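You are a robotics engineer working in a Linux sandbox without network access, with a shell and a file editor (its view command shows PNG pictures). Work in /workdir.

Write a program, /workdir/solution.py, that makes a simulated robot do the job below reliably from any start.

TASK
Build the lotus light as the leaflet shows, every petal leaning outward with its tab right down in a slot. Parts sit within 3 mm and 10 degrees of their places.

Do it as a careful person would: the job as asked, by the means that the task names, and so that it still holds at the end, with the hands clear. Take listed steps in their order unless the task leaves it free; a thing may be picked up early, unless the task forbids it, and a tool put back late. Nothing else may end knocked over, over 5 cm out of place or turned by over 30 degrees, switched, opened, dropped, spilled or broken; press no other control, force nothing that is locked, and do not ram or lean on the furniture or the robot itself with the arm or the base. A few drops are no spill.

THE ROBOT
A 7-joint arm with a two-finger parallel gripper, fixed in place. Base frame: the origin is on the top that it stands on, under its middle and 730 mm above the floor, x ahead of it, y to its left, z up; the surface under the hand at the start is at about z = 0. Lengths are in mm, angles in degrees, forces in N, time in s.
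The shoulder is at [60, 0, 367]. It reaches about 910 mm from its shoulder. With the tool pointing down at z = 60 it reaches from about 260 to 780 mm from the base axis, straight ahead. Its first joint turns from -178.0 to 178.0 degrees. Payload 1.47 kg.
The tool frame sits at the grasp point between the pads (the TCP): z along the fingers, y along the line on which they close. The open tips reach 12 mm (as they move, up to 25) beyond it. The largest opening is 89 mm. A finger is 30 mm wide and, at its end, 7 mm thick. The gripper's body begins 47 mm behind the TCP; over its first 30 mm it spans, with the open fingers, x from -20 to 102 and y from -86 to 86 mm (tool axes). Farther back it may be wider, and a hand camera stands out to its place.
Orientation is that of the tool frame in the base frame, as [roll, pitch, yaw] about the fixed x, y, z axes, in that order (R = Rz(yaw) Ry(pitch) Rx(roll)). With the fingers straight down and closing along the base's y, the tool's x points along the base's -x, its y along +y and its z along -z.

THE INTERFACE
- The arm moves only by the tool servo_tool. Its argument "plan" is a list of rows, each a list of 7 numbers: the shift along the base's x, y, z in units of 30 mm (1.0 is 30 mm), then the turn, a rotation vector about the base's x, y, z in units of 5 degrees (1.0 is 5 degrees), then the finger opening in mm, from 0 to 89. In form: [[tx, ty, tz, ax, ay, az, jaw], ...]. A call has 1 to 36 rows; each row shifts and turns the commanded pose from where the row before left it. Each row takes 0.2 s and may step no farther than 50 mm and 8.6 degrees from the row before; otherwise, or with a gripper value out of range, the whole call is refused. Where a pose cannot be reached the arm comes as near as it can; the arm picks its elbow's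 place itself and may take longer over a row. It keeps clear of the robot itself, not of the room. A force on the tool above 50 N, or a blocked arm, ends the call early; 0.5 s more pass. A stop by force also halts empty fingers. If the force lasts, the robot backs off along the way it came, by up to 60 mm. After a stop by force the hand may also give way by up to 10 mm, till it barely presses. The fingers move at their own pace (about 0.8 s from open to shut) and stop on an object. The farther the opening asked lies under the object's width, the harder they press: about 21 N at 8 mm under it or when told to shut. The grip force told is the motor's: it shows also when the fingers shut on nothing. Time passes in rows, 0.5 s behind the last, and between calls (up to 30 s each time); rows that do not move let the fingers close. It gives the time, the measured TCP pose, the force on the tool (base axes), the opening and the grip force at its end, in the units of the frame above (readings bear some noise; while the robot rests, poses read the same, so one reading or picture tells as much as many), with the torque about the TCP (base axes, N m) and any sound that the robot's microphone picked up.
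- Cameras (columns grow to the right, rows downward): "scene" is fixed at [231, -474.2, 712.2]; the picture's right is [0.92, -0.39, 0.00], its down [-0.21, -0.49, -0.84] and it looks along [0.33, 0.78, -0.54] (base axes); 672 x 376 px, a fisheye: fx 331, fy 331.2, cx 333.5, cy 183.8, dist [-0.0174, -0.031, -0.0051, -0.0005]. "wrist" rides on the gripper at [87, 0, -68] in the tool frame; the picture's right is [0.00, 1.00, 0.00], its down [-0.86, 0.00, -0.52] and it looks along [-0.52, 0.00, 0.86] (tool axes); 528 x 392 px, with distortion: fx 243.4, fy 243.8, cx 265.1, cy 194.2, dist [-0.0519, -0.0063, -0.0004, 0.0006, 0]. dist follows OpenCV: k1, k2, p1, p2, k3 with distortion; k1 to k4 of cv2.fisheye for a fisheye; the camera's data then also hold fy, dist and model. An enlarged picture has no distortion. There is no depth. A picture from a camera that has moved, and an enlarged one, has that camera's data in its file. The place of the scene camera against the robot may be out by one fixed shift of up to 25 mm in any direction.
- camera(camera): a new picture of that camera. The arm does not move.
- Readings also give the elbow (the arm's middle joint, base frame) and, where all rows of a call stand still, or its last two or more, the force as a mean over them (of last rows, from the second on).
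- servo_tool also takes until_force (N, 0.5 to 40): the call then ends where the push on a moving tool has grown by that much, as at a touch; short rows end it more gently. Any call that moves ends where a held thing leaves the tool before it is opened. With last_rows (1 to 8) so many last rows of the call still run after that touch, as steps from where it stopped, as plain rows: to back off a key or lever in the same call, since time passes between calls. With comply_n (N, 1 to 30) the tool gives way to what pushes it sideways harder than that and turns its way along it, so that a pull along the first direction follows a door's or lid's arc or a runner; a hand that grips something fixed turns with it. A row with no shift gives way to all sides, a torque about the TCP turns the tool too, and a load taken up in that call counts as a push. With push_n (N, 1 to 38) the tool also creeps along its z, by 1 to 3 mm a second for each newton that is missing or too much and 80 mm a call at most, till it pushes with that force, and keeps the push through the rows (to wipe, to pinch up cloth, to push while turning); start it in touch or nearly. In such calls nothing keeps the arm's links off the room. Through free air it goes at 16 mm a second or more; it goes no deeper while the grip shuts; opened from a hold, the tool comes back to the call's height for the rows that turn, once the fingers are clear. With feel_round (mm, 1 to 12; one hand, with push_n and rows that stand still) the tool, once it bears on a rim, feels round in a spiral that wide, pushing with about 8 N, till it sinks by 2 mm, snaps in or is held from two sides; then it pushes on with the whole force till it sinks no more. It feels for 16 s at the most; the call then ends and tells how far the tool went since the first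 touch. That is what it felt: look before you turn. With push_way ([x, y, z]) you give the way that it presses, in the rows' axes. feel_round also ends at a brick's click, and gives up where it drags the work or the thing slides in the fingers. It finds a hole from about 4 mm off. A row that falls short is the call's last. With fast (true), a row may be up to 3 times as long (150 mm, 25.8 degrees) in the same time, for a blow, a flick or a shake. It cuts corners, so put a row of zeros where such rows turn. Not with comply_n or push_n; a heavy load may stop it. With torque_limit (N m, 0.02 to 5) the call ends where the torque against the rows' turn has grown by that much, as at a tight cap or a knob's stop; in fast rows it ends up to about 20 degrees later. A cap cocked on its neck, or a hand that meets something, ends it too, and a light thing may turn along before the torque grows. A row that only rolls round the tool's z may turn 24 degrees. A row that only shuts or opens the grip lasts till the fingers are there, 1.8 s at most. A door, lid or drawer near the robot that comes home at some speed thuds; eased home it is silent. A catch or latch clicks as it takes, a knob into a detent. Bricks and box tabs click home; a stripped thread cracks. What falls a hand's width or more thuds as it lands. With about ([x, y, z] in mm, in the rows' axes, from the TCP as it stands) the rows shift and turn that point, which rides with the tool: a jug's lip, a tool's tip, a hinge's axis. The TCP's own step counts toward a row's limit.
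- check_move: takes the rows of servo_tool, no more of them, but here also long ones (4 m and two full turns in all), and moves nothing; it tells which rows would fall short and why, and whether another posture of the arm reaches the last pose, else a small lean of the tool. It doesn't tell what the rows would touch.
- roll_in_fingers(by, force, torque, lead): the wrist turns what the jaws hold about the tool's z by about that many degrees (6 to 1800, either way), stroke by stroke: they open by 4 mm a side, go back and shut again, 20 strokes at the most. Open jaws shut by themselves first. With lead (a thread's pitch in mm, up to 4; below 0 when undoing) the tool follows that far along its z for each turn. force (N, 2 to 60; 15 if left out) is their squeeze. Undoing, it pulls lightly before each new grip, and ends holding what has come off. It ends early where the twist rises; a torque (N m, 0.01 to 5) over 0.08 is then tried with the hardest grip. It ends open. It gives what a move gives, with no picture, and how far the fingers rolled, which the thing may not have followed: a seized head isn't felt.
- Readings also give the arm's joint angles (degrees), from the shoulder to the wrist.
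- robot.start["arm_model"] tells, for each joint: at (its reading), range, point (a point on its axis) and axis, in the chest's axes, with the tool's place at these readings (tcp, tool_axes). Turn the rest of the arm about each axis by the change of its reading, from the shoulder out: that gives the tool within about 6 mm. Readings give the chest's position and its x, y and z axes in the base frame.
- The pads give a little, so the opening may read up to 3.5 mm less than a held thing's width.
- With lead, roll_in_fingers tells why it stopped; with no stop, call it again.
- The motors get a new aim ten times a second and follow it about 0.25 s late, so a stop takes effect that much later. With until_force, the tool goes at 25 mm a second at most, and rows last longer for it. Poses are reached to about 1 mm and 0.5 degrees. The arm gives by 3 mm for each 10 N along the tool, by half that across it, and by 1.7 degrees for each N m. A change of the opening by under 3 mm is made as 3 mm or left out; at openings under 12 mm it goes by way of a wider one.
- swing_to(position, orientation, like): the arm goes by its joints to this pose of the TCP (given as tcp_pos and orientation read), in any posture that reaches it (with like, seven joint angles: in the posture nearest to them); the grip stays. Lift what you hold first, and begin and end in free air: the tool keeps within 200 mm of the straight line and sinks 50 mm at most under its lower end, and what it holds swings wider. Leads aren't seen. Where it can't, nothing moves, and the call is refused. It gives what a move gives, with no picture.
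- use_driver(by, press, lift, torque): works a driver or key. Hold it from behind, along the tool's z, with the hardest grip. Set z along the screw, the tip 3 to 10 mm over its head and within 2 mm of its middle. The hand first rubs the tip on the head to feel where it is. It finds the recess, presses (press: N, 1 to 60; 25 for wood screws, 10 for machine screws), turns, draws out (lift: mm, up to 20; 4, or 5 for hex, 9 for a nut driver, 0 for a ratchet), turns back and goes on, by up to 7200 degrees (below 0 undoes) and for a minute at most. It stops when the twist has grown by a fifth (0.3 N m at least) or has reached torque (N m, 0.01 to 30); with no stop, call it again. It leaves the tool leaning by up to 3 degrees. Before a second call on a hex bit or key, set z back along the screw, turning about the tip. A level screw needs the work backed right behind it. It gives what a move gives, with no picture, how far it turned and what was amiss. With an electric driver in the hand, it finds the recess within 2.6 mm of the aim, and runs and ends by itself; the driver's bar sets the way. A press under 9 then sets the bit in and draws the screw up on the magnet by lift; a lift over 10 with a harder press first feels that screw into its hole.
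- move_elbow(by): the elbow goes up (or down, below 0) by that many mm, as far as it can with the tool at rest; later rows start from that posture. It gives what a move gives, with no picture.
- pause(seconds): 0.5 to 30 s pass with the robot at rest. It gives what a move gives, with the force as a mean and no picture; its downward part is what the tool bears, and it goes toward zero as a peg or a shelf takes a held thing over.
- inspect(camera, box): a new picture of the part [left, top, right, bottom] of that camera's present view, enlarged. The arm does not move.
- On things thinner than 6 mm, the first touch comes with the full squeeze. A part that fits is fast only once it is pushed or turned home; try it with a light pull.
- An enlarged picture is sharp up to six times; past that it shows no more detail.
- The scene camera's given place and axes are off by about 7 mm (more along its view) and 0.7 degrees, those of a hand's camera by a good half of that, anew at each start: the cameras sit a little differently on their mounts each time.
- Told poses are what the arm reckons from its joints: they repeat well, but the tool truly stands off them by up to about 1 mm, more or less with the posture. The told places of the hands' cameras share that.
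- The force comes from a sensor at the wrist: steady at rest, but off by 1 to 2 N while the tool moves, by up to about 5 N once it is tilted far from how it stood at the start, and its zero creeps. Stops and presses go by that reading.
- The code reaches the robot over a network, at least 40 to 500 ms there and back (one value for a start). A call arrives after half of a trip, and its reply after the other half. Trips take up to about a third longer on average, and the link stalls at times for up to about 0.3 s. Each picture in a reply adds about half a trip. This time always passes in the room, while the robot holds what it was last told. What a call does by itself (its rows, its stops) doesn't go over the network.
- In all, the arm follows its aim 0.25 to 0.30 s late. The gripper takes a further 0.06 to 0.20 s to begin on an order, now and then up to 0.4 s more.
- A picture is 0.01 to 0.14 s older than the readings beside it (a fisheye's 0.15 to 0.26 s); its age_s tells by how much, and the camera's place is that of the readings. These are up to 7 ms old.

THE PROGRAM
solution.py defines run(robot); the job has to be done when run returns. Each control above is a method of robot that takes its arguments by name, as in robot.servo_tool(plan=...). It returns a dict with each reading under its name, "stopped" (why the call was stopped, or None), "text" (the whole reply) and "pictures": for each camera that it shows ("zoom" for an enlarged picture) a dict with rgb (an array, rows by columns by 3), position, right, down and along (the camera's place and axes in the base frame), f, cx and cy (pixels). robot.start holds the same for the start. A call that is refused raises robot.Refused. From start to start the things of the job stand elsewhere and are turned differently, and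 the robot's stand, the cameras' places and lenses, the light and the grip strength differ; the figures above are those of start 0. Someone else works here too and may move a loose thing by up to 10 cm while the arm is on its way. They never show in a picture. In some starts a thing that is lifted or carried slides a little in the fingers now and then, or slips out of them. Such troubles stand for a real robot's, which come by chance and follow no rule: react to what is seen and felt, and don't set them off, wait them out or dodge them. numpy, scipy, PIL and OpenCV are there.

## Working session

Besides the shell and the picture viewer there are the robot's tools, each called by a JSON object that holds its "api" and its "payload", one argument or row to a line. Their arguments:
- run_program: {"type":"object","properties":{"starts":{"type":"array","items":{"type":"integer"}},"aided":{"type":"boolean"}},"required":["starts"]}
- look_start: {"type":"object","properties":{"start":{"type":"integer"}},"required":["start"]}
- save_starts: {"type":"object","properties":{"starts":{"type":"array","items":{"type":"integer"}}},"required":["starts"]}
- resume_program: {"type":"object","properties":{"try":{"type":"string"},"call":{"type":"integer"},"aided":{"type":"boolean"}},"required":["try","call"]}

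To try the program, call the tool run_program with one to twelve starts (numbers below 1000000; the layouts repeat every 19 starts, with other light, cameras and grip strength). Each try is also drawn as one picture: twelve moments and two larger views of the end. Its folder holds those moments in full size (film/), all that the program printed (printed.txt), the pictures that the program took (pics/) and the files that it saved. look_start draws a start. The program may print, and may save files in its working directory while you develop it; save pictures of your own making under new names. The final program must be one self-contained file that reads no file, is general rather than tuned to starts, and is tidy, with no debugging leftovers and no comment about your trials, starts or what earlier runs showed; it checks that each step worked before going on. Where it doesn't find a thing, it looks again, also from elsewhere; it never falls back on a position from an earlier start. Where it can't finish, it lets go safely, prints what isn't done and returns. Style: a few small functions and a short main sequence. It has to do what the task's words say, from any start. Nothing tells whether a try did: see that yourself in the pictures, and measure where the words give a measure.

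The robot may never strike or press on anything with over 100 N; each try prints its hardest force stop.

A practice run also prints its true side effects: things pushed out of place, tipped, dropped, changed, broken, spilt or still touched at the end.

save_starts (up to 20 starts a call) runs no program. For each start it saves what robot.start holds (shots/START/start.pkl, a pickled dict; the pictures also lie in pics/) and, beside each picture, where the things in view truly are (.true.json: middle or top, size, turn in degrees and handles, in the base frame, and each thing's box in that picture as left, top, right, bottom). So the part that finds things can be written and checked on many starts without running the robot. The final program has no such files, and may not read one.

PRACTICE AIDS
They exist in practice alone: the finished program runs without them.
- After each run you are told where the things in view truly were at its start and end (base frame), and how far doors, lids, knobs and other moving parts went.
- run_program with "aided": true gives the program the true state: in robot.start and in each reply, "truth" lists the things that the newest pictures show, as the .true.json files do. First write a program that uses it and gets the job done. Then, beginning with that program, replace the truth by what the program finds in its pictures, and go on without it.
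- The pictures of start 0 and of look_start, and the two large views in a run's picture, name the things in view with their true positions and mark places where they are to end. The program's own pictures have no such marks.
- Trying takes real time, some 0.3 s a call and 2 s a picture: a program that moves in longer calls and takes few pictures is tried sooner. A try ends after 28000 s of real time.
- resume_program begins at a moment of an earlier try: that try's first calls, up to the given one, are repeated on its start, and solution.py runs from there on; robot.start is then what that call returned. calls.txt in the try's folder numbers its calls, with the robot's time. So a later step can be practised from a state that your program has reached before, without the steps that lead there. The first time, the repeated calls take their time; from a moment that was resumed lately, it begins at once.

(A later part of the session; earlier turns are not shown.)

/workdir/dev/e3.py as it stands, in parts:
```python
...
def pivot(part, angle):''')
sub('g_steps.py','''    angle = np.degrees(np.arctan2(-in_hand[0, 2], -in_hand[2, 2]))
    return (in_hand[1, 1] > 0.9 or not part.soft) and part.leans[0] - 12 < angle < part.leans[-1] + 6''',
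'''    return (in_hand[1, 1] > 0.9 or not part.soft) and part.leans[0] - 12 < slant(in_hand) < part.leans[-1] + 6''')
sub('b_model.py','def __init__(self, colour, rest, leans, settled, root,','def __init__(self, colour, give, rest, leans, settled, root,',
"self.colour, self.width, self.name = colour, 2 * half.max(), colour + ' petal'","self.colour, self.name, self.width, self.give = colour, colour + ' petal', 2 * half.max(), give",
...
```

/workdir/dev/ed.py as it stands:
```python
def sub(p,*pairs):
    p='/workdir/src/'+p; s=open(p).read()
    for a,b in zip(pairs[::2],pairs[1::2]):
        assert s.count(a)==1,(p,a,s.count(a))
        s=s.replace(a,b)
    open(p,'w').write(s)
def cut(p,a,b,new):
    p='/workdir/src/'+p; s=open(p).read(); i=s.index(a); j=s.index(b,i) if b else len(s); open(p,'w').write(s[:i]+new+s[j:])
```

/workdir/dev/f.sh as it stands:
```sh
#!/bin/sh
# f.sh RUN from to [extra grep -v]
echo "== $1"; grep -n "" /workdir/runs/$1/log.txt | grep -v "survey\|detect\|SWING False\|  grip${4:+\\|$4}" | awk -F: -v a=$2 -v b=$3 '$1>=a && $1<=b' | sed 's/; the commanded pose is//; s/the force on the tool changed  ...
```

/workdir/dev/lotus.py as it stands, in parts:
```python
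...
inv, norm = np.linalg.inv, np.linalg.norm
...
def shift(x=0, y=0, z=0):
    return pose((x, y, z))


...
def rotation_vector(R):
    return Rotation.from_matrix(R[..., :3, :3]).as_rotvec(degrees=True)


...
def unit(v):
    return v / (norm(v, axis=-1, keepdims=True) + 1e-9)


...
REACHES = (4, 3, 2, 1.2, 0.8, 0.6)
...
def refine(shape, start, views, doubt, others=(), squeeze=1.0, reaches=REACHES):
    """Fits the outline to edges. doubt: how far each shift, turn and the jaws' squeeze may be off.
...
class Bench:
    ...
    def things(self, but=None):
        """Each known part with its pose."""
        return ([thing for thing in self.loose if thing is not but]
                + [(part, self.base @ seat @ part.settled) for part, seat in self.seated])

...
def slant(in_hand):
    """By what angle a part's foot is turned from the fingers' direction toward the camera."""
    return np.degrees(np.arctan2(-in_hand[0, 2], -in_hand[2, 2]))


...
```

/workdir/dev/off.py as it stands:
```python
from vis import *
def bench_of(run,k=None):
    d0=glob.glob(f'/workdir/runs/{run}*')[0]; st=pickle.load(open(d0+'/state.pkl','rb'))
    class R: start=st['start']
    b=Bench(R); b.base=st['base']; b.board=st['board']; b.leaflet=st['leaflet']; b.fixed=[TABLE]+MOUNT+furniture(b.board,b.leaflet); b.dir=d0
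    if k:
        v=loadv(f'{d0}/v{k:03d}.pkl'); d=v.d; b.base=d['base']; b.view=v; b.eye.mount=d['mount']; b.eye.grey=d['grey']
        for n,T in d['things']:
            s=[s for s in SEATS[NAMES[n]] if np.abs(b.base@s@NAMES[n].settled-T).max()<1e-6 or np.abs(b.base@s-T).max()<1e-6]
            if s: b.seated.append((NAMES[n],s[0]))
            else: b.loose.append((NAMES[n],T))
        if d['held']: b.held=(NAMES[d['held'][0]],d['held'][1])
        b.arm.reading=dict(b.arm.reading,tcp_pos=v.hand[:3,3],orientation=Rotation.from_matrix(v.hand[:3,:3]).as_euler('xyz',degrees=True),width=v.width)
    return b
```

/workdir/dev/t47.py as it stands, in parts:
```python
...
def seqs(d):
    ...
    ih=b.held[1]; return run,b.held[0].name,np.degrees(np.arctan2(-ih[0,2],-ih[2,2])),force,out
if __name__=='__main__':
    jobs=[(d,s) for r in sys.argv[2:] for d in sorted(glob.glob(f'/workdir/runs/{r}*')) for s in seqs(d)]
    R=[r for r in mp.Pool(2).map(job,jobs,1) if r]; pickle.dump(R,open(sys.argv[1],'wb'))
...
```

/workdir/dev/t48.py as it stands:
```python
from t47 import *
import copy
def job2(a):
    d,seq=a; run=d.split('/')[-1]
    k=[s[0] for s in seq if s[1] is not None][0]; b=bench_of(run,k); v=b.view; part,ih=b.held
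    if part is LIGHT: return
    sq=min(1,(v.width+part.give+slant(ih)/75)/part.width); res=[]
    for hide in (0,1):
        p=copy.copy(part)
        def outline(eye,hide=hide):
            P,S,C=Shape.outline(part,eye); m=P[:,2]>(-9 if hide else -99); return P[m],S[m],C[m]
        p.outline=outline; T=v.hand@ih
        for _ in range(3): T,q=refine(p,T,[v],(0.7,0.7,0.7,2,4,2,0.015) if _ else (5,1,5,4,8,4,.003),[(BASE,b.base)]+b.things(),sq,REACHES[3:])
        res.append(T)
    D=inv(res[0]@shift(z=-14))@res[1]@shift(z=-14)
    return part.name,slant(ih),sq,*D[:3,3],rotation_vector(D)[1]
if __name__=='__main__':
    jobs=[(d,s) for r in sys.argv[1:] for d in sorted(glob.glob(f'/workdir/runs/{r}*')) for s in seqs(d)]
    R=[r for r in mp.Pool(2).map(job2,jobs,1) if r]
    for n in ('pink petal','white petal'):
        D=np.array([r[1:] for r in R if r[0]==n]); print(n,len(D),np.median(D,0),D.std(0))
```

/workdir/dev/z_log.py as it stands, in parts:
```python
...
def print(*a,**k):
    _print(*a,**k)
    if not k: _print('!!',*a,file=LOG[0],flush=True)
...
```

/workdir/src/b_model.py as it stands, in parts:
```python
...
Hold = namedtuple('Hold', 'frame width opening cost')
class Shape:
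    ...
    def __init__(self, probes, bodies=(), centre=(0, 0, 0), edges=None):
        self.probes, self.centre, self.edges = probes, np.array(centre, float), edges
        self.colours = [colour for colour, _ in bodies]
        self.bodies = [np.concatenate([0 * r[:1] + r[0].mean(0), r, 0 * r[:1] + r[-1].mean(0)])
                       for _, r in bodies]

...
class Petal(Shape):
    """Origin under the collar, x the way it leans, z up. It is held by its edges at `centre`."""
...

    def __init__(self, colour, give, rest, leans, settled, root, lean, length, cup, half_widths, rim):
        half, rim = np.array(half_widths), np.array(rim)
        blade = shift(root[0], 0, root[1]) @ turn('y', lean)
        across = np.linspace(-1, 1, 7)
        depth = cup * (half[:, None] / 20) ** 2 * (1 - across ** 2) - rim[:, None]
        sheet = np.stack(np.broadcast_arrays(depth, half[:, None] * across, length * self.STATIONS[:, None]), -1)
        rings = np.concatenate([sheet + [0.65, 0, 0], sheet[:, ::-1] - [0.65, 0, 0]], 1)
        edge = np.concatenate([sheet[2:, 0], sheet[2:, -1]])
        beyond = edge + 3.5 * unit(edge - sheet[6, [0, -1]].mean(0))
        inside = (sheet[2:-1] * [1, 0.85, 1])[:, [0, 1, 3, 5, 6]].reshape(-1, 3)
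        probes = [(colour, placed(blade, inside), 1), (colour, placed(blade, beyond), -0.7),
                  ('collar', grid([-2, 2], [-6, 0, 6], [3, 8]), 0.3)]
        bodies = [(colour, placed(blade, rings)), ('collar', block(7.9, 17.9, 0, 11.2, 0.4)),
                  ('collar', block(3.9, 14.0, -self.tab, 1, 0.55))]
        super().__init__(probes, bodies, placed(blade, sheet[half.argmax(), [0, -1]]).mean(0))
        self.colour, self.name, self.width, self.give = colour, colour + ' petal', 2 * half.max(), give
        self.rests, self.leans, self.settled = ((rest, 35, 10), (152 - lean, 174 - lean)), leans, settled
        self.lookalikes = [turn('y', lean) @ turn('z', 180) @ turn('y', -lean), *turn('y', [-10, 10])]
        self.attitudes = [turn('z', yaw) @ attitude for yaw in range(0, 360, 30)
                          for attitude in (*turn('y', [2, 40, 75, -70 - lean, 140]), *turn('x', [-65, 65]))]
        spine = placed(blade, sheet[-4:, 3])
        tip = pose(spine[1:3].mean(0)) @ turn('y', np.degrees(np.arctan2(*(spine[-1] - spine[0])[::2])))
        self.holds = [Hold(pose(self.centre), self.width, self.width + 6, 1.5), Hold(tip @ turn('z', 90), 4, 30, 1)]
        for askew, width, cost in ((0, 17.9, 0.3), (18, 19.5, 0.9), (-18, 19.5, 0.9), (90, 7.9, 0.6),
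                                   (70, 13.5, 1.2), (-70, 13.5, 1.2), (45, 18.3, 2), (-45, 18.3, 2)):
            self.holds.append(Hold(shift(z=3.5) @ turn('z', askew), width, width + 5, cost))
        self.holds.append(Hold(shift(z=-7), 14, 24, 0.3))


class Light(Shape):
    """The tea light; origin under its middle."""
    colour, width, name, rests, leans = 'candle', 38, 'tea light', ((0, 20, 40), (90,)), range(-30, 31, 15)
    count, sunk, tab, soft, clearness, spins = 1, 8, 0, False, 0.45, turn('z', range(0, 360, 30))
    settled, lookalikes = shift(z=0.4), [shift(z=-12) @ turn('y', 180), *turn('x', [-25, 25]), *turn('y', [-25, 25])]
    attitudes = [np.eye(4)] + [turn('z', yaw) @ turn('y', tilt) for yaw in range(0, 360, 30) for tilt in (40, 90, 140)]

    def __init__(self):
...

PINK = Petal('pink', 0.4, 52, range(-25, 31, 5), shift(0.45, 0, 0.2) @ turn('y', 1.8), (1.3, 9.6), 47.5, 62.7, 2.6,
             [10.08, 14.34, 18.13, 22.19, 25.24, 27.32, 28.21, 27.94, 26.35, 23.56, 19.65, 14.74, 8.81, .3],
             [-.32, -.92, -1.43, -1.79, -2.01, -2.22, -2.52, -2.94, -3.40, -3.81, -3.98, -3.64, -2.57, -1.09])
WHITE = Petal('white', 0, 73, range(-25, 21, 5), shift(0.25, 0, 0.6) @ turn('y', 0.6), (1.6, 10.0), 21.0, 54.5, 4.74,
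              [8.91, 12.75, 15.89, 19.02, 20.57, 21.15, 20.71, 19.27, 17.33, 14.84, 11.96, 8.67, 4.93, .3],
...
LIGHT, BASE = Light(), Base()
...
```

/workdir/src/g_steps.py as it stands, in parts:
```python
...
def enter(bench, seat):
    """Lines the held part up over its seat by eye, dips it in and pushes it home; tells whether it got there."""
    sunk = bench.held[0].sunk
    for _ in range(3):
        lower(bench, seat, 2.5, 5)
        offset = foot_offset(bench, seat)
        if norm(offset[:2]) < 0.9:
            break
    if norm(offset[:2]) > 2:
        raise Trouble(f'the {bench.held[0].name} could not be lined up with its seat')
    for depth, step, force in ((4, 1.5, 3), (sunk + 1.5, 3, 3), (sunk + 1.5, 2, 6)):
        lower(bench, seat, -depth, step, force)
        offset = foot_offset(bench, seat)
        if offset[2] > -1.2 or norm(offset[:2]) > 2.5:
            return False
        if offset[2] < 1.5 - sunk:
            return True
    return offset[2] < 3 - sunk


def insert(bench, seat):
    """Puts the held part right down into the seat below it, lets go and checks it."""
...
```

```bash
cd /workdir/dev; cat > e4.py <<'E'
from ed import *
sub('b_model.py','def __init__(self, colour, give, rest, leans, settled, root,','def __init__(self, colour, give, crease, rest, leans, settled, root,',
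"Petal('pink', 0.4, 52,","Petal('pink', 0.4, (3.75, 3.75), 52,","Petal('white', 0, 73,","Petal('white', 0, (3.35, 2.55), 73,",
'''        self.holds.append(Hold(shift(z=-7), 14, 24, 0.3))
''','''        self.holds.append(Hold(shift(z=-7), 14, 24, 0.3))
        self.inner_side = np.array([blade[:3, :3] @ (-1, 0, 0), (0, 0, 1)])
        self.crease = np.array([(np.interp(abs(y), (0, 6), crease), y, 11.2) for y in np.linspace(-6, 6, 11)])

    def outline(self, eye):
        """The silhouette and, if that side is seen, the crease between the collar and the blade."""
        crease = self.crease[:len(self.crease) * (self.inner_side @ unit(eye) > 0.3).all()]
        extra = crease, 0 * crease + (1, 0, 0), np.full(len(crease), 'collar')
        return [np.concatenate(column) for column in zip(super().outline(eye), extra)]
''')
E
python e4.py; sh build.sh; sed -i 's/P,S,C=Shape.outline(part,eye)/P,S,C=part.outline(eye)/' t48.py; export OMP_NUM_THREADS=1; python t48.py 038;  python t47.py /tmp/r0.pkl 038 036 035 034 033 | grep -v " ok \|in y"
```

```text
pink petal 48 [-0.07  0.86 -0.85 -0.    0.34  1.56] [11.21  0.06  0.87  0.07  0.26  1.99]
white petal 49 [ 1.34  0.8  -0.28 -0.02  0.07  0.47] [6.35 0.03 0.34 0.06 0.11 0.58]
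pink petal 0 46 in x [-0.797, 0.002] sd 0.39
pink petal 0 46 home x [-0.225, 0.004] sd 0.53
pink petal 0 46 home z [0.302, 0.018] sd 0.31
pink petal 0 46 q [0.828, -0.001] sd 0.03
pink petal 1 18 in x [-0.991, 0.024] sd 0.31
pink petal 1 18 home x [-0.459, 0.018] sd 0.49
pink petal 1 18 home z [0.636, 0.005] sd 0.37
pink petal 1 18 q [0.772, 0.001] sd 0.04
white petal 0 55 in x [-0.157, -0.017] sd 0.46
white petal 0 55 home x [0.06, 0.057] sd 0.76
white petal 0 55 home z [-0.095, 0.021] sd 0.42
white petal 0 55 q [0.808, 0.0] sd 0.05
```

```bash
cd /workdir/dev; cat > t50.py <<'E'
from t47 import *
import copy,inspect,re
src=open('/workdir/src/b_model.py').read(); a=src.index('PINK = '); b_=src.index('WHITE = '); text=src[a+7:b_]
def job2(a):
    d,seq,part=a; run=d.split('/')[-1]
    k=[s[0] for s in seq if s[1] is not None][0]; b=bench_of(run,k); v=b.view; p0,ih=b.held
    if p0 is not PINK: return
    part=eval(part)
    sq=min(1,(v.width+part.give+slant(ih)/75)/part.width); res=[]
    for hide in (0,1):
        p=copy.copy(part)
        def outline(eye,hide=hide):
            P,S,C=part.outline(eye); m=P[:,2]>(-9 if hide else -99); return P[m],S[m],C[m]
        p.outline=outline; T=v.hand@ih
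        for _ in range(3): T,q=refine(p,T,[v],(0.7,0.7,0.7,2,4,2,0.015) if _ else (5,1,5,4,8,4,.003),[(BASE,b.base)]+b.things(),sq,REACHES[3:])
        res.append(T)
    D=inv(res[0]@shift(z=-14))@res[1]@shift(z=-14); F=inv(v.hand@ih@shift(z=-14))@res[0]@shift(z=-14)
    return slant(ih),sq,*D[:3,3],rotation_vector(D)[1],q,F[0,3],F[2,3]
if __name__=='__main__':
    P=mp.Pool(2)
    for new in ('(1.3, 9.6), 47.5, 62.7','(1.3, 9.6), 49, 62.7','(1.3, 9.6), 46, 62.7','(1.7, 9.6), 47.5, 62.7','(1.3, 9.2), 47.5, 62.7','(1.3, 9.6), 47.5, 63.3','(1.3, 9.6), 47.5, 62.1'):
        jobs=[(d,s,text.replace('(1.3, 9.6), 47.5, 62.7',new)) for r in sys.argv[1:] for d in sorted(glob.glob(f'/workdir/runs/{r}*')) for s in seqs(d)]
        D=np.array([r for r in P.map(job2,jobs,1) if r]); print(new,len(D),np.median(D,0)[2:],D.std(0)[2:])
        if '9.6), 47.5, 62.7' in new and '1.3' in new:
            for lo,hi in ((-40,-7),(-7,7),(7,40)):
              for r in (0,1):
                E=D[(D[:,0]>lo)&(D[:,0]<=hi)&((D[:,1]>.93)==r)]
                if len(E): print('   ',lo,r,len(E),np.median(E,0)[2:],E.std(0)[2:])
E
export OMP_NUM_THREADS=1; python t50.py 038
```

```text
(1.3, 9.6), 47.5, 62.7 48 [-0.85 -0.    0.34  1.56  0.87  0.22 -0.35] [0.87 0.07 0.26 1.99 0.04 0.43 0.42]
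    -40 0 7 [-0.42 -0.    0.15  0.82  0.91  0.07 -0.19] [0.24 0.04 0.09 0.49 0.02 0.19 0.18]
    -40 1 1 [-0.71  0.03  0.27  1.42  0.89 -0.05  0.05] [0. 0. 0. 0. 0. 0. 0.]
    -7 0 17 [-0.87 -0.01  0.39  1.7   0.89  0.15 -0.3 ] [0.46 0.07 0.18 0.97 0.04 0.31 0.26]
    -7 1 11 [-1.32 -0.02  0.42  2.62  0.86  0.23 -0.46] [0.56 0.07 0.26 1.03 0.04 0.23 0.55]
    7 0 12 [-0.98  0.03  0.36 -0.07  0.85  0.89 -0.79] [1.37 0.06 0.34 2.84 0.03 0.43 0.38]
(1.3, 9.6), 49, 62.7 48 [-0.56  0.    0.23  0.93  0.87  0.11 -0.12] [0.94 0.06 0.25 2.12 0.04 0.45 0.48]
(1.3, 9.6), 46, 62.7 48 [-1.11 -0.01  0.42  2.2   0.87  0.31 -0.62] [0.84 0.08 0.31 1.92 0.04 0.42 0.42]
(1.7, 9.6), 47.5, 62.7 48 [-0.49 -0.    0.13  1.13  0.82  0.05 -0.01] [0.69 0.06 0.22 1.54 0.04 0.45 0.52]
(1.3, 9.2), 47.5, 62.7 48 [-0.8  -0.    0.33  1.38  0.86  0.28 -0.48] [1.26 0.09 0.3  2.77 0.04 0.49 0.5 ]
(1.3, 9.6), 47.5, 63.3 48 [-0.65  0.    0.18  1.33  0.88  0.16 -0.27] [0.77 0.06 0.23 1.74 0.04 0.43 0.42]
(1.3, 9.6), 47.5, 62.1 48 [-1.01 -0.01  0.42  1.74  0.86  0.29 -0.45] [0.94 0.08 0.28 2.27 0.04 0.45 0.45]
```

```bash
cd /workdir; python - <<'E'
import sys; sys.path.insert(0,'dev')
from ed import *
sub('g_steps.py','norm(offset[:2]) > 2.5:','norm(offset[:2]) > 3.5:')
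E
sh dev/f.sh 038_start20 205 262 "photo\|  base\|sits"; sh dev/f.sh 038_start20 335 425 "photo\|  base\|sits"; sh dev/f.sh 038_start20 500 518 "photo\|  base\|sits"
```

```text
== 038_start20
206:PICK pink petal [ 34.99 257.78 22.29]<[-89.9 1. 0.1] hold 0 [-5. 0. 12.5]<[0. 0. 0.] lean 0.97 49.65
207: reach 1 True [-18. 21. 60. 128. 155. -44. 103.]
209: seen [-0.04 0.34 -0.59]<[0.1 0.5 0.1] 0.81
211: seen [-0.17 0.54 -0.76]<[0.1 0.9 0.3] 0.78
212: closed 48.40 2.80 [1.30 -0.30 2.10]
215: held [-0.01 -0.56 1.1 ]<[-2.7 -2.1 -3.2] 0.85 48.00 2.40
216: reach 3 True [ -2. 32. 44. 131. 140. -31. 117.]
217:place pink petal [18.68 -0.65 38.62]<[-177.4 2.1 176.7] True True
220: held [ 0.02 -0.04 0.06]<[-0.2 0. -0.2] 0.86 48.00 1.90
225: held [-0.01 0.01 0.1 ]<[ 0.1 -0. 0.1] 0.88 48.00 1.80
227: foot [ 0.76 -0.3 12.34]<[-0. -0. 0.2] [0.20 0.00 -0.20]
230: held [-0.04 0. 0.04]<[0.1 0.1 0.1] 0.80 48.00 2.50
232: foot [ 0.73 -0.07 2.61]<[-0. 0. 0.2] [0.10 0.10 -0.10]
235: held [-0.54 -0.04 0.47]<[-0.1 1.3 -0.1] 0.77 48.00 1.80
237: foot [-1.21 0.27 -3.03]<[-0. 1.3 0.1] [0.10 0.10 -0.10]
238: move 473.90 short by [0.22 0.23 1.21] stopped in row 4: force
241: held [-1.8 -0.94 2.83]<[ 3. 11. 5.4] 0.42 50.00 7.00
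242:!! Looking again: the pink petal could not be made out in the fingers.
245: held [-0.35 0.31 1.85]<[-0.2 1.5 0.4] 0.79 55.60 23.40
246: leg [-50. 38. 50. 102. 148. -53. 72.] [ -6. 5. -9. 137. 4. 35. -138.] z 182.00 243.00 lean 42 len 449.00 0.00
250: reach 1 True [ -8. 5. -7. 137. 4. 36. -138.]
251:place pink petal [19.62 -0.21 36.15]<[-177. -0.7 176.9] True True
254: held [0.01 0.02 0.04]<[-0.1 -0. -0. ] 0.79 55.60 24.10
259: held [ 0.08 -0.01 0.06]<[ 0.1 -0.3 -0. ] 0.87 55.60 23.90
261: foot [ 0.91 -0.12 13. ]<[ 0.1 -0.4 -0.1] [0.20 0.00 -0.10]
== 038_start20
335: home [-1.31 -0.03 1.51]<[-0.1 2.6 -1. ] [0.40 0.60 1.30] 47.60 2.50
339:PICK pink petal [ -4.47 341.71 19.61]<[144.1 34.5 -13.8] hold 0 [-5. 0. 12.5]<[ 0. 30. 0.] lean 12.52 57.13
340: reach 1 True [ -31. -26. 60. 157. -126. -42. 148.]
342: seen [-0.06 -0.19 -0.46]<[ 0.4 0.8 -0.1] 0.87
344: seen [-0.47 -0.33 -0.54]<[0.7 0.6 0. ] 0.82
345: closed 48.00 2.10 [0.70 0.00 1.40]
348: held [-1.59 0.16 0.7 ]<[0.3 1.5 0.8] 0.76 48.00 2.80
349: move 620.30 short by [ 0.16 -0.33 -56.1 ] [out of reach, approached as far as the arm can: row 2 (row 2: joint 7 at its end (1 is at the shoulder); short by 16.0 mm 
350: leg [ 48. 0. -8. 155. -152. -17. 176.] [-31. 10. 30. 131. -28. 67. -27.] z 134.00 194.00 lean 39 len 639.00 363.00
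352: reach 1 True [-32. 10. 30. 131. -28. 67. -27.]
353:place pink petal [29.49 0.12 23.09]<[ 179.6 -31.5 -179.1] True True
356: held [ 0.97 0.41 -0.53]<[ 2. -2.9 2.5] 0.78 47.60 1.90
361: held [-0.4 0.08 0.34]<[-1.1 0.9 -0.6] 0.85 47.60 2.10
363: foot [-0.84 -0.18 12.6 ]<[-0.9 0.9 -0.4] [0.50 0.20 -0.30]
366: held [-0.36 -0.01 0.14]<[0.4 0.7 0.2] 0.79 47.60 2.50
368: foot [-0.15 -0.38 2.74]<[ 0.2 0.6 -0. ] [0.50 0.10 -0.40]
371: held [-0.83 0.01 0.95]<[0.5 1.5 0.5] 0.74 47.60 2.30
373: foot [-1.31 0.26 -2.78]<[0.8 1.5 0.6] [0.10 -0.20 -0.40]
376: held [-6.13 1.23 3.6 ]<[-1.5 4.5 0.1] 0.70 50.40 7.60
378: foot [ -6.67 1.29 -11.2 ]<[-1.1 4.5 0.1] [0.40 0.40 1.30]
379:!! Looking again: the pink petal has slid in the fingers.
382: held [ 3.84 -0.86 -0.71]<[ 1.1 -1.4 -0.5] 0.77 55.20 23.70
383: leg [-30. 12. 28. 129. -26. 70. -28.] [ -5. 12. 4. 128. -23. 71. -30.] z 189.00 190.00 lean 35 len 4.00 1.00
384: reach 1 True [ -5. 12. 4. 128. -23. 70. -30.]
385:place pink petal [30.28 0.51 18.54]<[ 177.5 -34.7 -175.8] True True
388: held [-0.06 0.01 0.03]<[-0.1 0. -0.1] 0.77 55.20 24.00
393: held [-0.39 0.07 0.13]<[0.2 0.9 0.2] 0.79 55.20 25.10
395: foot [ 0.36 -0.08 11.83]<[0.2 0.8 0.2] [0.60 -0.20 -0.30]
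396:!! Looking again: the pink petal has slid in the fingers.
399: held [ 0.33 -0.04 -0.11]<[-0.1 -0.8 -0.1] 0.78 55.20 23.60
400: leg [ -5. 12. 4. 128. -24. 70. -30.] [ -6. 12. 5. 128. -24. 71. -30.] z 190.00 190.00 lean 35 len 1.00 1.00
401: reach 1 True [ -5. 12. 4. 128. -24. 70. -30.]
402:place pink petal [30.35 0.55 18.44]<[ 177.6 -34.8 -175.9] True True
405: held [ 0.06 -0.02 -0.03]<[ 0. -0.1 0. ] 0.78 55.20 23.80
410: held [-0.19 0.04 0.11]<[0.1 0.6 0.1] 0.79 55.20 24.10
412: foot [-0.09 0.28 12.29]<[0.1 0.5 0.2] [0.30 -0.10 -0.20]
413:!! Looking again: the pink petal has slid in the fingers.
416: held [ 0.17 -0.02 -0.09]<[-0.1 -0.5 -0.1] 0.78 55.20 24.40
417:place pink petal [30.33 0.55 18.47]<[ 177.5 -34.8 -175.8] False False
418: leg [ -5. 12. 4. 128. -23. 71. -30.] [-19. 23. 52. 122. 153. -44. -60.] z 170.00 231.00 lean 42 len 617.00 222.00
420: reach 1 True [-20. 23. 52. 122. 152. -44. -60.]
422:!! Looking again: the pink petal has left the fingers.
== 038_start20
500: foot [ -0.98 0.37 -12.91]<[0.1 2.3 0.2] [0.60 0.00 -0.60]
501: home [-0.6 0.34 1.08]<[0.1 2.3 0.2] [0.60 0.00 -0.60] 47.60 2.50
505:PICK pink petal [-121. 143.41 18.27]<[134.4 -36.6 178.5] hold 10 [-0. 0. 18.97]<[ -0. -10. 180.] lean 26.67 78.57
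506: reach 1 True [-14. -8. 12. 150. 3. 65. -3.]
508: seen [-0.14 0.62 0.99]<[0.4 0.3 0.3] 0.78
510: seen [0.04 0.94 1.52]<[0.7 0.3 0.4] 0.72
511: closed 10.80 15.00 [0.40 -0.10 -0.20]
513:place pink petal [-1.18 -0.01 25.67]<[179.9 10.3 -0.1] False False
515: reach 1 True [ -21. 21. 9. 130. 49. 79. -153.]
517:!! Looking again: the pink petal has left the fingers.
```

```bash
cd /workdir; sh dev/f.sh 038_start24 262 440 "photo\|  held\|sits\|  base .* 0.9" | head -90; sh dev/f.sh 038_start25 425 463 "photo\|sits"; sh dev/f.sh 038_start22 258 269 "photo\|sits"
```

```text
== 038_start24
262: seen [ 1. -0.99 0.77]<[-0.8 0.4 0.3] 0.76
264: seen [-0.08 -0.77 0.61]<[-1.1 0.5 -0.1] 0.76
265: closed 13.30 10.50 [-0.10 -0.20 -0.50]
267:place pink petal [-9.99 0. 18.32]<[ 156.9 -37.7 -165.3] False False
268: reach 1 True [-39. 15. 45. 132. 135. -37. -31.]
270:lay [106.82 269.98 19.09]<[84.8 52. -0. ] 17.66
290:PICK pink petal [107.47 268.17 16.01]<[86.1 51.2 0.8] hold 0 [-12. 0. 15.5]<[ 0. 10. 0.] lean 41.21 46.24
291: reach 1 True [ 42. 8. -29. 139. -43. 58. 138.]
293: seen [-0.36 -1.86 -0.5 ]<[-0.5 1.2 -0.5] 0.87
295: seen [-0.37 -1.86 -0.46]<[-0.5 1.3 -0.5] 0.86
296: closed 47.90 2.90 [0.40 0.20 3.30]
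300: leg [ 43. 8. -30. 139. -44. 58. 140.] [ 6. -1. -61. 141. 2. 49. 15.] z 185.00 190.00 lean 42 len 298.00 295.00
301: reach 1 True [ 10. -2. -65. 141. 1. 49. 16.]
302:place pink petal [15.87 0.32 38.75]<[-179.1 -10.1 179.8] True True
312: foot [-0.01 1.07 10.95]<[-0.2 -0. -0.4] [-0.30 -0.40 -0.40]
317: foot [-0.14 0.18 1.97]<[-0.1 -0. -0.4] [-0.20 -0.40 -0.10]
322: foot [-1.4 -0.38 -3.4 ]<[-0. 1.5 -0.3] [-0.30 -0.30 -0.20]
327: foot [ -3.92 0.86 -10.92]<[7. 4.4 6.7] [0.30 -1.20 0.90]
331: base [-1.4 1.07 -0.03]<[0.6 0. 0. ] 0.31
332: base [-0.97 0.69 -0.02]<[-0.6 0. 0. ] 0.25
333: foot [ 1.89 -0.88 1.81]<[-7.3 -2.7 -5.9] [-0.40 -0.90 -0.50]
337: base [-2.11 0.7 0.06]<[-0.4 0. 0. ] 0.34
338: base [-2.16 0.59 0.21]<[-1.4 0. 0. ] 0.29
339: foot [-0.03 0.23 1.95]<[ 0.1 -0.2 -0.4] [-0.20 -0.10 -0.60]
340: move 477.20 short by [ 0.09 -0.5 5.38] stopped in row 3: force
344: base [-1.11 0.4 -0.09]<[ 0.5 -0. 0. ] 0.27
345: base [-0.86 0.16 -0.06]<[-0.7 0. 0. ] 0.28
346: foot [-0.8 -0.28 1.67]<[ 0.1 0.3 -0.4] [-0.30 -0.30 -0.70]
350: base [-2.26 0.44 0.05]<[-0.6 0. 0. ] 0.31
351: base [-2.67 0.61 0.13]<[-1.3 0. 0. ] 0.27
352: foot [-0.29 0.62 2.74]<[0.1 0.2 0. ] [-0.30 -0.60 -0.30]
353: move 481.60 short by [-0.23 -0.15 5.02] stopped in row 3: force
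357: base [-2.16 0.55 0.14]<[-0.7 0. 0. ] 0.34
358: base [-2.51 0.71 0.12]<[-1.6 0. 0. ] 0.29
359: foot [-0.84 0.3 1.5 ]<[0.1 1. 0. ] [-0.30 -0.20 -0.30]
363: base [-1.52 0.88 -0.05]<[-0.3 0. 0. ] 0.33
364: base [-1.85 0.51 0.1 ]<[-1.4 0. 0. ] 0.28
365: foot [-0.54 -0.07 2.86]<[-0.1 0.2 0.4] [-0.20 -0.50 -0.40]
366: move 486.10 short by [ 0.11 -0.45 5.63] stopped in row 3: force
370: base [-0.98 0.12 0.02]<[-0.4 0. 0. ] 0.34
371: base [-1.07 0.07 0.04]<[-0.4 0. 0. ] 0.26
372: foot [-0.73 0.36 1.75]<[-0.1 0.4 0.3] [-0.10 -0.20 -0.20]
376: base [-0.9 0.1 0.04]<[-0.1 0. 0. ] 0.27
377: base [-1.31 0.45 -0.02]<[-0.2 0. 0. ] 0.25
378: foot [0.58 0.47 2.63]<[-0.2 -0. 0. ] [-0.30 -0.40 -0.40]
379: move 490.60 short by [0.16 0.39 4.34] stopped in row 4: force
384: base [-2.39 0.77 0.15]<[-1.7 0. 0. ] 0.29
385: foot [ 0.33 -0.15 0.41]<[-0.1 0.3 0.2] [-0.40 0.20 0.00]
386:!! Looking again: the pink petal did not go into its seat.
390: leg [ -3. 6. -54. 136. 10. 57. 7.] [-72. 4. 16. 136. 4. 57. 12.] z 184.00 190.00 lean 17 len 14.00 2.00
391: reach 1 True [-69. 4. 13. 135. 4. 57. 12.]
392:place pink petal [17.34 1.26 32.83]<[-177.7 -16.3 179.6] True True
397: base [-0.76 0.17 0.15]<[-1.3 0. 0. ] 0.24
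398: base [-0.91 0.2 0.04]<[-1.4 0. -0. ] 0.16
399: leg [-69. 4. 13. 135. 4. 57. 12.] [-61. -5. 24. 122. -13. 68. -66.] z 190.00 328.00 lean 17 len 171.00 170.00
401: leg [-57. -5. 20. 122. -14. 68. -66.] [ -11. -38. -26. 149. -32. 61. -108.] z 328.00 357.00 lean 20 len 119.00 92.00
403: leg [ -11. -38. -26. 149. -33. 61. -108.] [-56. -10. 0. 135. -7. 58. 14.] z 283.00 329.00 lean 15 len 103.00 97.00
404: leg [-56. -10. 0. 135. -7. 58. 14.] [-80. -40. 11. 154. 19. 54. 135.] z 283.00 328.00 lean 15 len 86.00 84.00
406: base [-4.95 3.53 -0.13]<[-5.3 -0. 0. ] 0.59
413:!! Looking again: the base was not where it had been.
417: leg [-80. -40. 11. 154. 19. 54. 135.] [-59. 3. 3. 137. 7. 56. 15.] z 190.00 329.00 lean 16 len 155.00 153.00
418: reach 1 True [-58. 3. 2. 137. 7. 56. 15.]
419:place pink petal [17.24 1.2 32.98]<[-177.7 -16.1 179.7] True True
429: foot [-0.77 0.4 11.21]<[0.3 0.4 0.1] [-0.30 -0.40 -0.80]
433: base [ 0.03 -0.5 0.12]<[-0. 0. 0.] 0.89
434: foot [-0.32 0.39 1.78]<[ 0.2 -0.1 -0.2] [-0.60 -0.70 -0.50]
439: foot [-1.53 0.18 -4.47]<[ 0.2 0.5 -0.1] [-0.60 -0.60 -0.60]
440: move 532.70 short by [0.13 0.24 2.26] stopped in row 4: force
== 038_start25
426:PICK pink petal [ 49.16 -179.24 15.91]<[60.5 51.5 0. ] hold 0 [-8.5 0. 17. ]<[ 0. 30. 0.] lean 21.53 75.75
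427: reach 1 True [-29. 27. 18. 113. 144. -54. -48.]
429: seen [ 0.43 0.42 -0.57]<[ 0.2 0.6 -0.1] 0.82
431: seen [ 0.29 -0.78 -0.11]<[0.3 0.2 0.1] 0.83
432: closed 47.70 3.60 [-0.60 0.70 3.90]
435: held [-1.23 -0.38 0.12]<[-0.7 0.8 0.1] 0.81 47.70 2.50
436: leg [-31. 27. 20. 113. 142. -55. -47.] [ -64. 33. 65. 137. 152. -65. -153.] z 168.00 191.00 lean 31 len 228.00 222.00
437: reach 1 True [ -65. 34. 66. 138. 151. -65. -152.]
438:place pink petal [25.76 -0.3 28.81]<[-179.2 -30.9 180. ] True True
441: held [-0.25 0.08 0.17]<[-0. 0.4 0.1] 0.76 47.70 2.70
443: base [ 0.1 -2.14 0. ]<[ 0.2 0. -0. ] 0.28
444: base [ 0.08 -1.26 0.09]<[ 0.1 -0. 0. ] 0.13
445: leg [ -65. 34. 66. 138. 151. -65. -152.] [ 2. -30. 0. 135. 72. 6. -89.] z 171.00 582.00 lean 73 len 681.00 514.00
448: leg [ 2. -30. 0. 135. 72. 6. -89.] [ 4. -20. 2. 135. -7. 78. -27.] z 328.00 582.00 lean 73 len 419.00 319.00
450: leg [ 4. -20. 3. 135. -6. 78. -27.] [ 22. -45. 3. 154. -12. 78. -63.] z 328.00 334.00 lean 15 len 94.00 92.00
452: leg [ 22. -45. 3. 154. -12. 78. -63.] [ 19. -27. -33. 135. -8. 82. -153.] z 328.00 339.00 lean 15 len 152.00 148.00
454: base [-2.91 -1.97 -0.3 ]<[ 0.8 -0. -0. ] 0.27
455: base [ 0.85 -0.98 0.04]<[ 0.1 -0. -0. ] 0.16
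456: found base [-3.39 -8.75 -0.68]<[-1.7 -0. 0. ] 0.66
462:!! Looking again: the base was not where it had been.
== 038_start22
261:PICK pink petal [ 93.46 344.47 18.52]<[48.3 49.2 24.3] hold 2 [-8.5 0. 22. ]<[ 0. 60. 0.] lean 17.56 50.78
262: reach 1 True [ 47. 23. -16. 117. -149. -50. -64.]
264: seen [ 1.27 -0.69 -0.02]<[-0.7 0.6 -0.7] 0.76
266: seen [ 1.55 -0.47 0.05]<[-0.7 0.5 -0.8] 0.77
267: move 448.20 short by [-0.52 -0.22 2.79] stopped in row 1: force
268:!! Looking again: the fingers met something on the way to the pink petal.
```

```bash
cd /workdir; for s in 25 27 19; do echo == $s; grep -n "  base\|found base" runs/038_start$s/log.txt | sed 's/[][<]/ /g' | awk '($NF>0.55 && (sqrt($3*$3+$4*$4)>1.6 || $6>0.9|| $6<-0.9)) || $NF<0.55'; done; echo; grep -c "  base" runs/038*/log.txt | head -3; sh dev/f.sh 038_start25 385 426 "sits"
```

```text
== 25
301:  base  -0.86 -0.68 -0.03   -1.7  0.  -0.   0.91
307:  base  -3.13  0.03  0.04   -0.5  0.  -0.   0.37
308:  base  -3.86 -1.58  0.3    -0.7  0.   0.   0.32
313:  base  -2.74  0.27  0.08   -0.4  0.  -0.   0.35
314:  base  -2.3  -1.54  0.25   -2.3  0.   0.   0.26
319:  base  -3.1   0.29 -0.05   -0.4  0.  -0.   0.35
320:  base  -1.62 -1.19  0.2    -1.3  0.   0.   0.26
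325:  base  -2.54  0.63  0.14    0.4  0.  -0.   0.32
326:  base  -1.75 -2.78 -0.13   -1.2  0.  -0.   0.29
332:  base  -3.16  0.3   0.28   0.9 0.  0.   0.36
333:  base  -1.92 -2.05 -0.09   -0.8  0.  -0.   0.20
338:  base  -1.13 -0.97  0.09   -0.4  0.   0.   0.27
339:  base  -2.77 -2.33 -0.26   -3.3  0.   0.   0.32
344:  base  -1.13 -1.13 -0.13   -0.3  0.  -0.   0.29
345:  base  -2.31 -2.48 -0.05   -1.5  0.   0.   0.30
350:  base  -1.62 -2.22 -0.24   -0.  0.  0.  0.33
351:  base  -1.71 -1.78  0.07   -0.9  0.   0.   0.22
357:  base  -3.32 -1.36 -0.2     0.9  0.  -0.   0.38
358:  base  -3.13 -1.49 -0.12   0.1 0.  0.   0.29
363:  base  -4.08 -1.92  0.18   1.2 0.  0.   0.44
364:  base  -1.63 -2.26 -0.19   -1.  0. -0.  0.31
368:  base  -2.98  0.51  0.16    0.5  0.  -0.   0.30
369:  base  -1.33  0.51 -0.15   -2.4 -0.  -0.   0.34
443:  base   0.1  -2.14  0.      0.2  0.  -0.   0.28
444:  base   0.08 -1.26  0.09    0.1 -0.   0.   0.13
454:  base  -2.91 -1.97 -0.3     0.8 -0.  -0.   0.27
455:  base   0.85 -0.98  0.04    0.1 -0.  -0.   0.16
456:  found base  -3.39 -8.75 -0.68   -1.7 -0.   0.   0.66
812:  base  -1.63  0.65 -0.06   -0.8  0.  -0.   0.75
847:  base  0. 0. 0.   -0.  0. -0.  0
848:  base  -0.13 -0.16  0.43    0.3 -0.   0.   0.54
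854:  base  0. 0. 0.   -0.  0. -0.  0
== 27
290:  base  0.65 0.55 0.1    -0.4 -0.  -0.   0.17
291:  base   0.95 -5.44  0.31   1.2 0.  0.   0.24
557:  base  -0.  0. -0.   0. 0. 0.  0
== 19
192:  base   0.74 -1.74  0.11   -0.  0.  0.  0.92
239:  base  -1.76  0.17  0.05   -0.1 -0.   0.   0.90
265:  base  3.12 0.81 0.      1. -0. -0.  0.69
272:  base   1.04  1.46 -0.01    1. -0. -0.  0.67
277:  base  -0.15 -0.39  0.02    2.5 -0.   0.   0.94
453:  base   0.37 -1.58  0.11   -0.1  0.  -0.   0.88
506:  base  -1.31  1.54 -1.32   -0.1  0.  -0.   0.70
550:  base   0.93 -1.61  0.31    0.2  0.  -0.   0.83
629:  base  0.89 1.36 0.11    0.2  0.  -0.   0.90
869:  base  -0.12  0.25 -0.15   -0.5  0.   0.   0.48

runs/038_start19/log.txt:104
runs/038_start20/log.txt:89
runs/038_start21/log.txt:69
== 038_start25
385:lay [105.23 144.34 20.05]<[ -82.3 -38.3 -179.8] 1.75
386:photo 90 506.90 [510.7 151.9 327.6]<[ 35. 15.1 -179.8]
387:photo 91 508.80 [429.7 194.6 327.9]<[ 90.3 15.2 179.9]
388:photo 92 511.00 [348. 153.1 328.4]<[145.3 15.2 180. ]
395:PICK pink petal [ -2.3 -37.62 26.28]<[-42.4 1.6 0.1] hold 1 [ 6. 0. 15.57]<[180. -0. 0.] lean 29.41 61.78
396: reach 1 True [-45. 8. 17. 131. 5. 69. -79.]
397:photo 93 525.10 [ 358.4 -129.8 189.5]<[ 48.1 -0.4 -150.8]
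398: seen [-0.93 -1.09 -0.27]<[-1. -0.1 -0. ] 0.87
399:photo 94 526.40 [ 357.1 -129.8 127.3]<[ 47. -0. -150.8]
400: seen [-1.19 -0.73 -0.59]<[-1.3 -0. -0.1] 0.89
401: closed 4.40 25.70 [-1.60 0.80 2.50]
403:place pink petal [ 6.51 -19.01 75.32]<[ 89.9 27.9 179.9] False False
404: reach 1 True [ -35. 9. 24. 135. -46. 61. -129.]
406:lay [ 41.28 -188.91 23.03]<[60.1 10. 0. ] 37.89
407:photo 95 556.90 [ 449.2 -183.2 328.5]<[ 35.2 14.9 180. ]
408:photo 96 560.70 [ 366.5 -140.5 328.2]<[ 90.6 15.1 -179.9]
409:photo 97 564.00 [ 285.6 -183.2 328. ]<[ 145.4 15.2 -179.9]
426:PICK pink petal [ 49.16 -179.24 15.91]<[60.5 51.5 0. ] hold 0 [-8.5 0. 17. ]<[ 0. 30. 0.] lean 21.53 75.75
```

```bash
cd /workdir; sh dev/f.sh 038_start25 270 372 "sits\|photo"; sh dev/f.sh 038_start27 255 305 "photo"
```

```text
== 038_start25
270: closed 48.30 5.50 [1.30 6.30 1.80]
273: held [-1.17 2.44 -1.38]<[-6.2 0.6 1.6] 0.66 47.70 2.20
274: leg [ 81. 38. 19. 112. 136. -73. -18.] [ 83. -36. -75. 151. 147. -45. -78.] z 190.00 300.00 lean 44 len 512.00 322.00
275: reach 1 True [ 83. -35. -75. 150. 147. -45. -79.]
276:place pink petal [16.95 2.69 40.72]<[-173.7 -10.9 -178.9] True True
279: held [-1.67 -0.13 2.06]<[-0.3 -0.6 -0.3] 0.70 47.70 2.40
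281: base [ 0.53 -0.43 0.33]<[ 0.2 0. -0. ] 0.94
284: held [-0.01 -0.04 0.07]<[-0.5 0.1 -0.2] 0.78 47.70 2.60
285: base [ 0.31 0.34 -0.27]<[-0.1 0. -0.1] 0.92
286: foot [ 0.49 -0.4 12.38]<[-0.7 -0.4 -0.1] [-0.20 0.00 0.30]
289: held [0.01 0.01 0.01]<[ 0. 0. -0.1] 0.77 47.70 2.10
290: base [-0.01 0.14 -0.02]<[-0. 0. -0.] 0.95
291: foot [ 0.31 -0.14 3.09]<[-0.2 -0. 0.1] [-0.20 0.10 0.20]
294: held [-0.74 0.17 0.94]<[0.4 1.5 0.7] 0.71 47.70 2.50
295: base [-0.12 0.03 0.04]<[ 0. 0. -0.] 0.94
296: foot [-0.93 -0.09 -3.09]<[0.2 1.4 0.8] [-0.40 0.30 0.40]
297: move 420.90 short by [0.8 0.95 9.32] stopped in row 3: force
300: held [-0.53 0.69 0.61]<[3.6 3.8 4.8] 0.74 47.70 2.80
301: base [-0.86 -0.68 -0.03]<[-1.7 0. -0. ] 0.91
302: foot [-1.53 1.49 -5.2 ]<[5.7 4.9 5.2] [-0.20 0.40 0.40]
303: move 422.90 short by [-0.3 1.02 5.45] stopped in row 5: force
306: held [-1.14 0.21 1.49]<[-0.2 3. 0.1] 0.75 48.10 3.50
307: base [-3.13 0.03 0.04]<[-0.5 0. -0. ] 0.37
308: base [-3.86 -1.58 0.3 ]<[-0.7 0. 0. ] 0.32
309: foot [-2.15 1.6 -8.29]<[2.2 4.5 2.1] [-0.30 0.20 0.20]
312: held [-0.05 -0.4 -0.23]<[-3.6 0.2 -4.3] 0.70 47.70 2.50
313: base [-2.74 0.27 0.08]<[-0.4 0. -0. ] 0.35
314: base [-2.3 -1.54 0.25]<[-2.3 0. 0. ] 0.26
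315: foot [-0.37 -2.1 1.9 ]<[-4.2 0.1 -4.5] [-0.30 0.20 0.10]
318: held [-0.12 -0.06 0.04]<[-0. 0.3 -0.1] 0.71 47.70 2.80
319: base [-3.1 0.29 -0.05]<[-0.4 0. -0. ] 0.35
320: base [-1.62 -1.19 0.2 ]<[-1.3 0. 0. ] 0.26
321: foot [0.34 0.02 2.27]<[-0.4 0.3 -0.2] [-0.10 0.00 -0.20]
324: held [-0.49 0.42 0.66]<[1.9 0.3 2.5] 0.70 47.70 1.90
325: base [-2.54 0.63 0.14]<[ 0.4 0. -0. ] 0.32
326: base [-1.75 -2.78 -0.13]<[-1.2 0. -0. ] 0.29
327: foot [-0.95 1.14 -3.2 ]<[1.4 0.3 2.5] [0.00 0.60 0.50]
328: move 432.00 short by [-1.2 0.08 1.15] stopped in row 5: force
331: held [-0.75 0.98 1.75]<[0.3 2.4 2.2] 0.77 47.70 2.30
332: base [-3.16 0.3 0.28]<[0.9 0. 0. ] 0.36
333: base [-1.92 -2.05 -0.09]<[-0.8 0. -0. ] 0.20
334: foot [ -1. 2.75 -12.56]<[-0.1 2.5 2.3] [-0.30 0.20 0.20]
337: held [-0.69 -0.37 0.23]<[-1.6 1.1 -2.3] 0.72 47.70 2.00
338: base [-1.13 -0.97 0.09]<[-0.4 0. 0. ] 0.27
339: base [-2.77 -2.33 -0.26]<[-3.3 0. 0. ] 0.32
340: foot [-1.38 -1.67 2.96]<[-1.8 1.2 -2.2] [-0.30 0.30 0.10]
343: held [-0.12 -0.05 0.04]<[-0.6 0.3 -0.6] 0.71 47.70 2.60
344: base [-1.13 -1.13 -0.13]<[-0.3 0. -0. ] 0.29
345: base [-2.31 -2.48 -0.05]<[-1.5 0. 0. ] 0.30
346: foot [-0.25 -0.39 2.65]<[-0.3 0. -0.5] [-0.30 0.40 0.10]
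349: held [-0.89 0.32 1.47]<[0.8 2.4 1.2] 0.71 47.70 1.70
350: base [-1.62 -2.22 -0.24]<[-0. 0. 0.] 0.33
351: base [-1.71 -1.78 0.07]<[-0.9 0. 0. ] 0.22
352: foot [-1.47 1.08 -2.18]<[1. 2.4 1.4] [-0.90 0.30 0.50]
353: move 440.20 short by [-0.6 0.39 0.93] stopped in row 5: force
356: held [-1.47 0.55 2.05]<[-0. 3.8 1.3] 0.69 47.70 3.00
357: base [-3.32 -1.36 -0.2 ]<[ 0.9 0. -0. ] 0.38
358: base [-3.13 -1.49 -0.12]<[0.1 0. 0. ] 0.29
359: foot [ -1.86 1.53 -12.48]<[-0. 3.8 1.5] [-0.10 0.40 0.60]
362: held [-0.89 0.41 2.23]<[1. 2.5 1.3] 0.71 47.20 2.80
363: base [-4.08 -1.92 0.18]<[1.2 0. 0. ] 0.44
364: base [-1.63 -2.26 -0.19]<[-1. 0. -0.] 0.31
365: foot [ -2.13 -0.15 -12.68]<[1.4 2.6 1.2] [-0.90 0.90 1.90]
366: home [-1. -0.44 1.3 ]<[1.4 2.6 1.2] [-0.90 0.90 1.90] 47.20 2.80
368: base [-2.98 0.51 0.16]<[ 0.5 0. -0. ] 0.30
369: base [-1.33 0.51 -0.15]<[-2.4 -0. -0. ] 0.34
371:PICK pink petal [26.56 89.39 17.83]<[ 17.7 -38.2 -179.4] hold 0 [ 6. 0. 18.5]<[ -0. -40. 180.] lean 1.84 50.43
372: reach 1 True [-36. 24. 56. 124. 154. -48. 18.]
== 038_start27
255: base [-0.04 -0.02 -0.09]<[-0. -0. 0.] 0.99
256: sits pink petal [ 0.58 0.01 -0.54]<[0.2 0.1 0.1] 0.85
257:PICK pink petal [-164.16 340.59 15.3 ]<[ 78.6 51.9 -26. ] hold 3 [-12. 0. 15.99]<[-0. 50. 0.] lean 6.40 35.38
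258: move 300.80 short by [ -0.36 -0.22 -17.2 ] 
259: reach 1 True [ 80. 19. -1. 116. -5. 51. 153.]
261: seen [ 0.75 0.33 -0.99]<[1.4 0.4 0.4] 0.81
263: seen [-0.05 -0.01 -1.03]<[1.3 0.6 0.4] 0.74
264: closed 13.60 8.00 [0.00 -0.40 3.00]
266:place pink petal [-9.11 0.01 19.06]<[-153.2 -46.6 160.1] False False
267: reach 1 True [ 62. 10. -8. 127. -2. 57. 82.]
269:lay [-27.16 173.53 19.09]<[142.4 52. -0. ] 13.98
280:PICK pink petal [-50.09 32.02 36.5 ]<[111.3 -75.7 179.4] hold 10 [-8.5 -0. 20.47]<[180. -80. 0.] lean 24.33 48.18
281: reach 1 True [ 5. -20. 50. 156. -7. 50. 126.]
283: seen [-1.09 0.95 -0.25]<[-0.1 0. -0.2] 0.50
285: seen [-1.1 0.71 -0.54]<[-0.1 -0.1 -0.1] 0.32
286:!! Looking again: the pink petal is no longer where it was.
290: base [0.65 0.55 0.1 ]<[-0.4 -0. -0. ] 0.17
291: base [ 0.95 -5.44 0.31]<[1.2 0. 0. ] 0.24
292: found base [ 0.97 -10.41 0.63]<[2.9 0. 0. ] 0.85
293: sits tea light [-0.01 0.1 -0.25]<[ 0.1 0. -0.7] 0.92
294: sits pink petal [-0.11 -0.04 0.02]<[-0.1 0.1 -0.2] 0.95
295: sits pink petal [-0.09 0.05 0.07]<[-0.3 0. -0.1] 0.94
296: sits pink petal [-0.12 0.01 0.33]<[-0.7 0.2 -0.7] 0.92
297: sits pink petal [-0.16 0.18 0.25]<[0. 0.4 0.4] 0.95
299:PICK pink petal [-28.66 172.89 16.16]<[141.1 50.9 -2.3] hold 0 [-12. 0. 15.5]<[ 0. 20. 0.] lean 30.93 51.21
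300: reach 1 True [ 86. 8. -14. 135. -35. 53. 135.]
302: seen [ 0.14 -0.45 -0.66]<[1. 1. 0.4] 0.82
304: seen [-0.26 -1.28 -0.7 ]<[1.3 0.8 0.7] 0.84
305: closed 48.80 2.80 [-0.70 -0.70 3.10]
```

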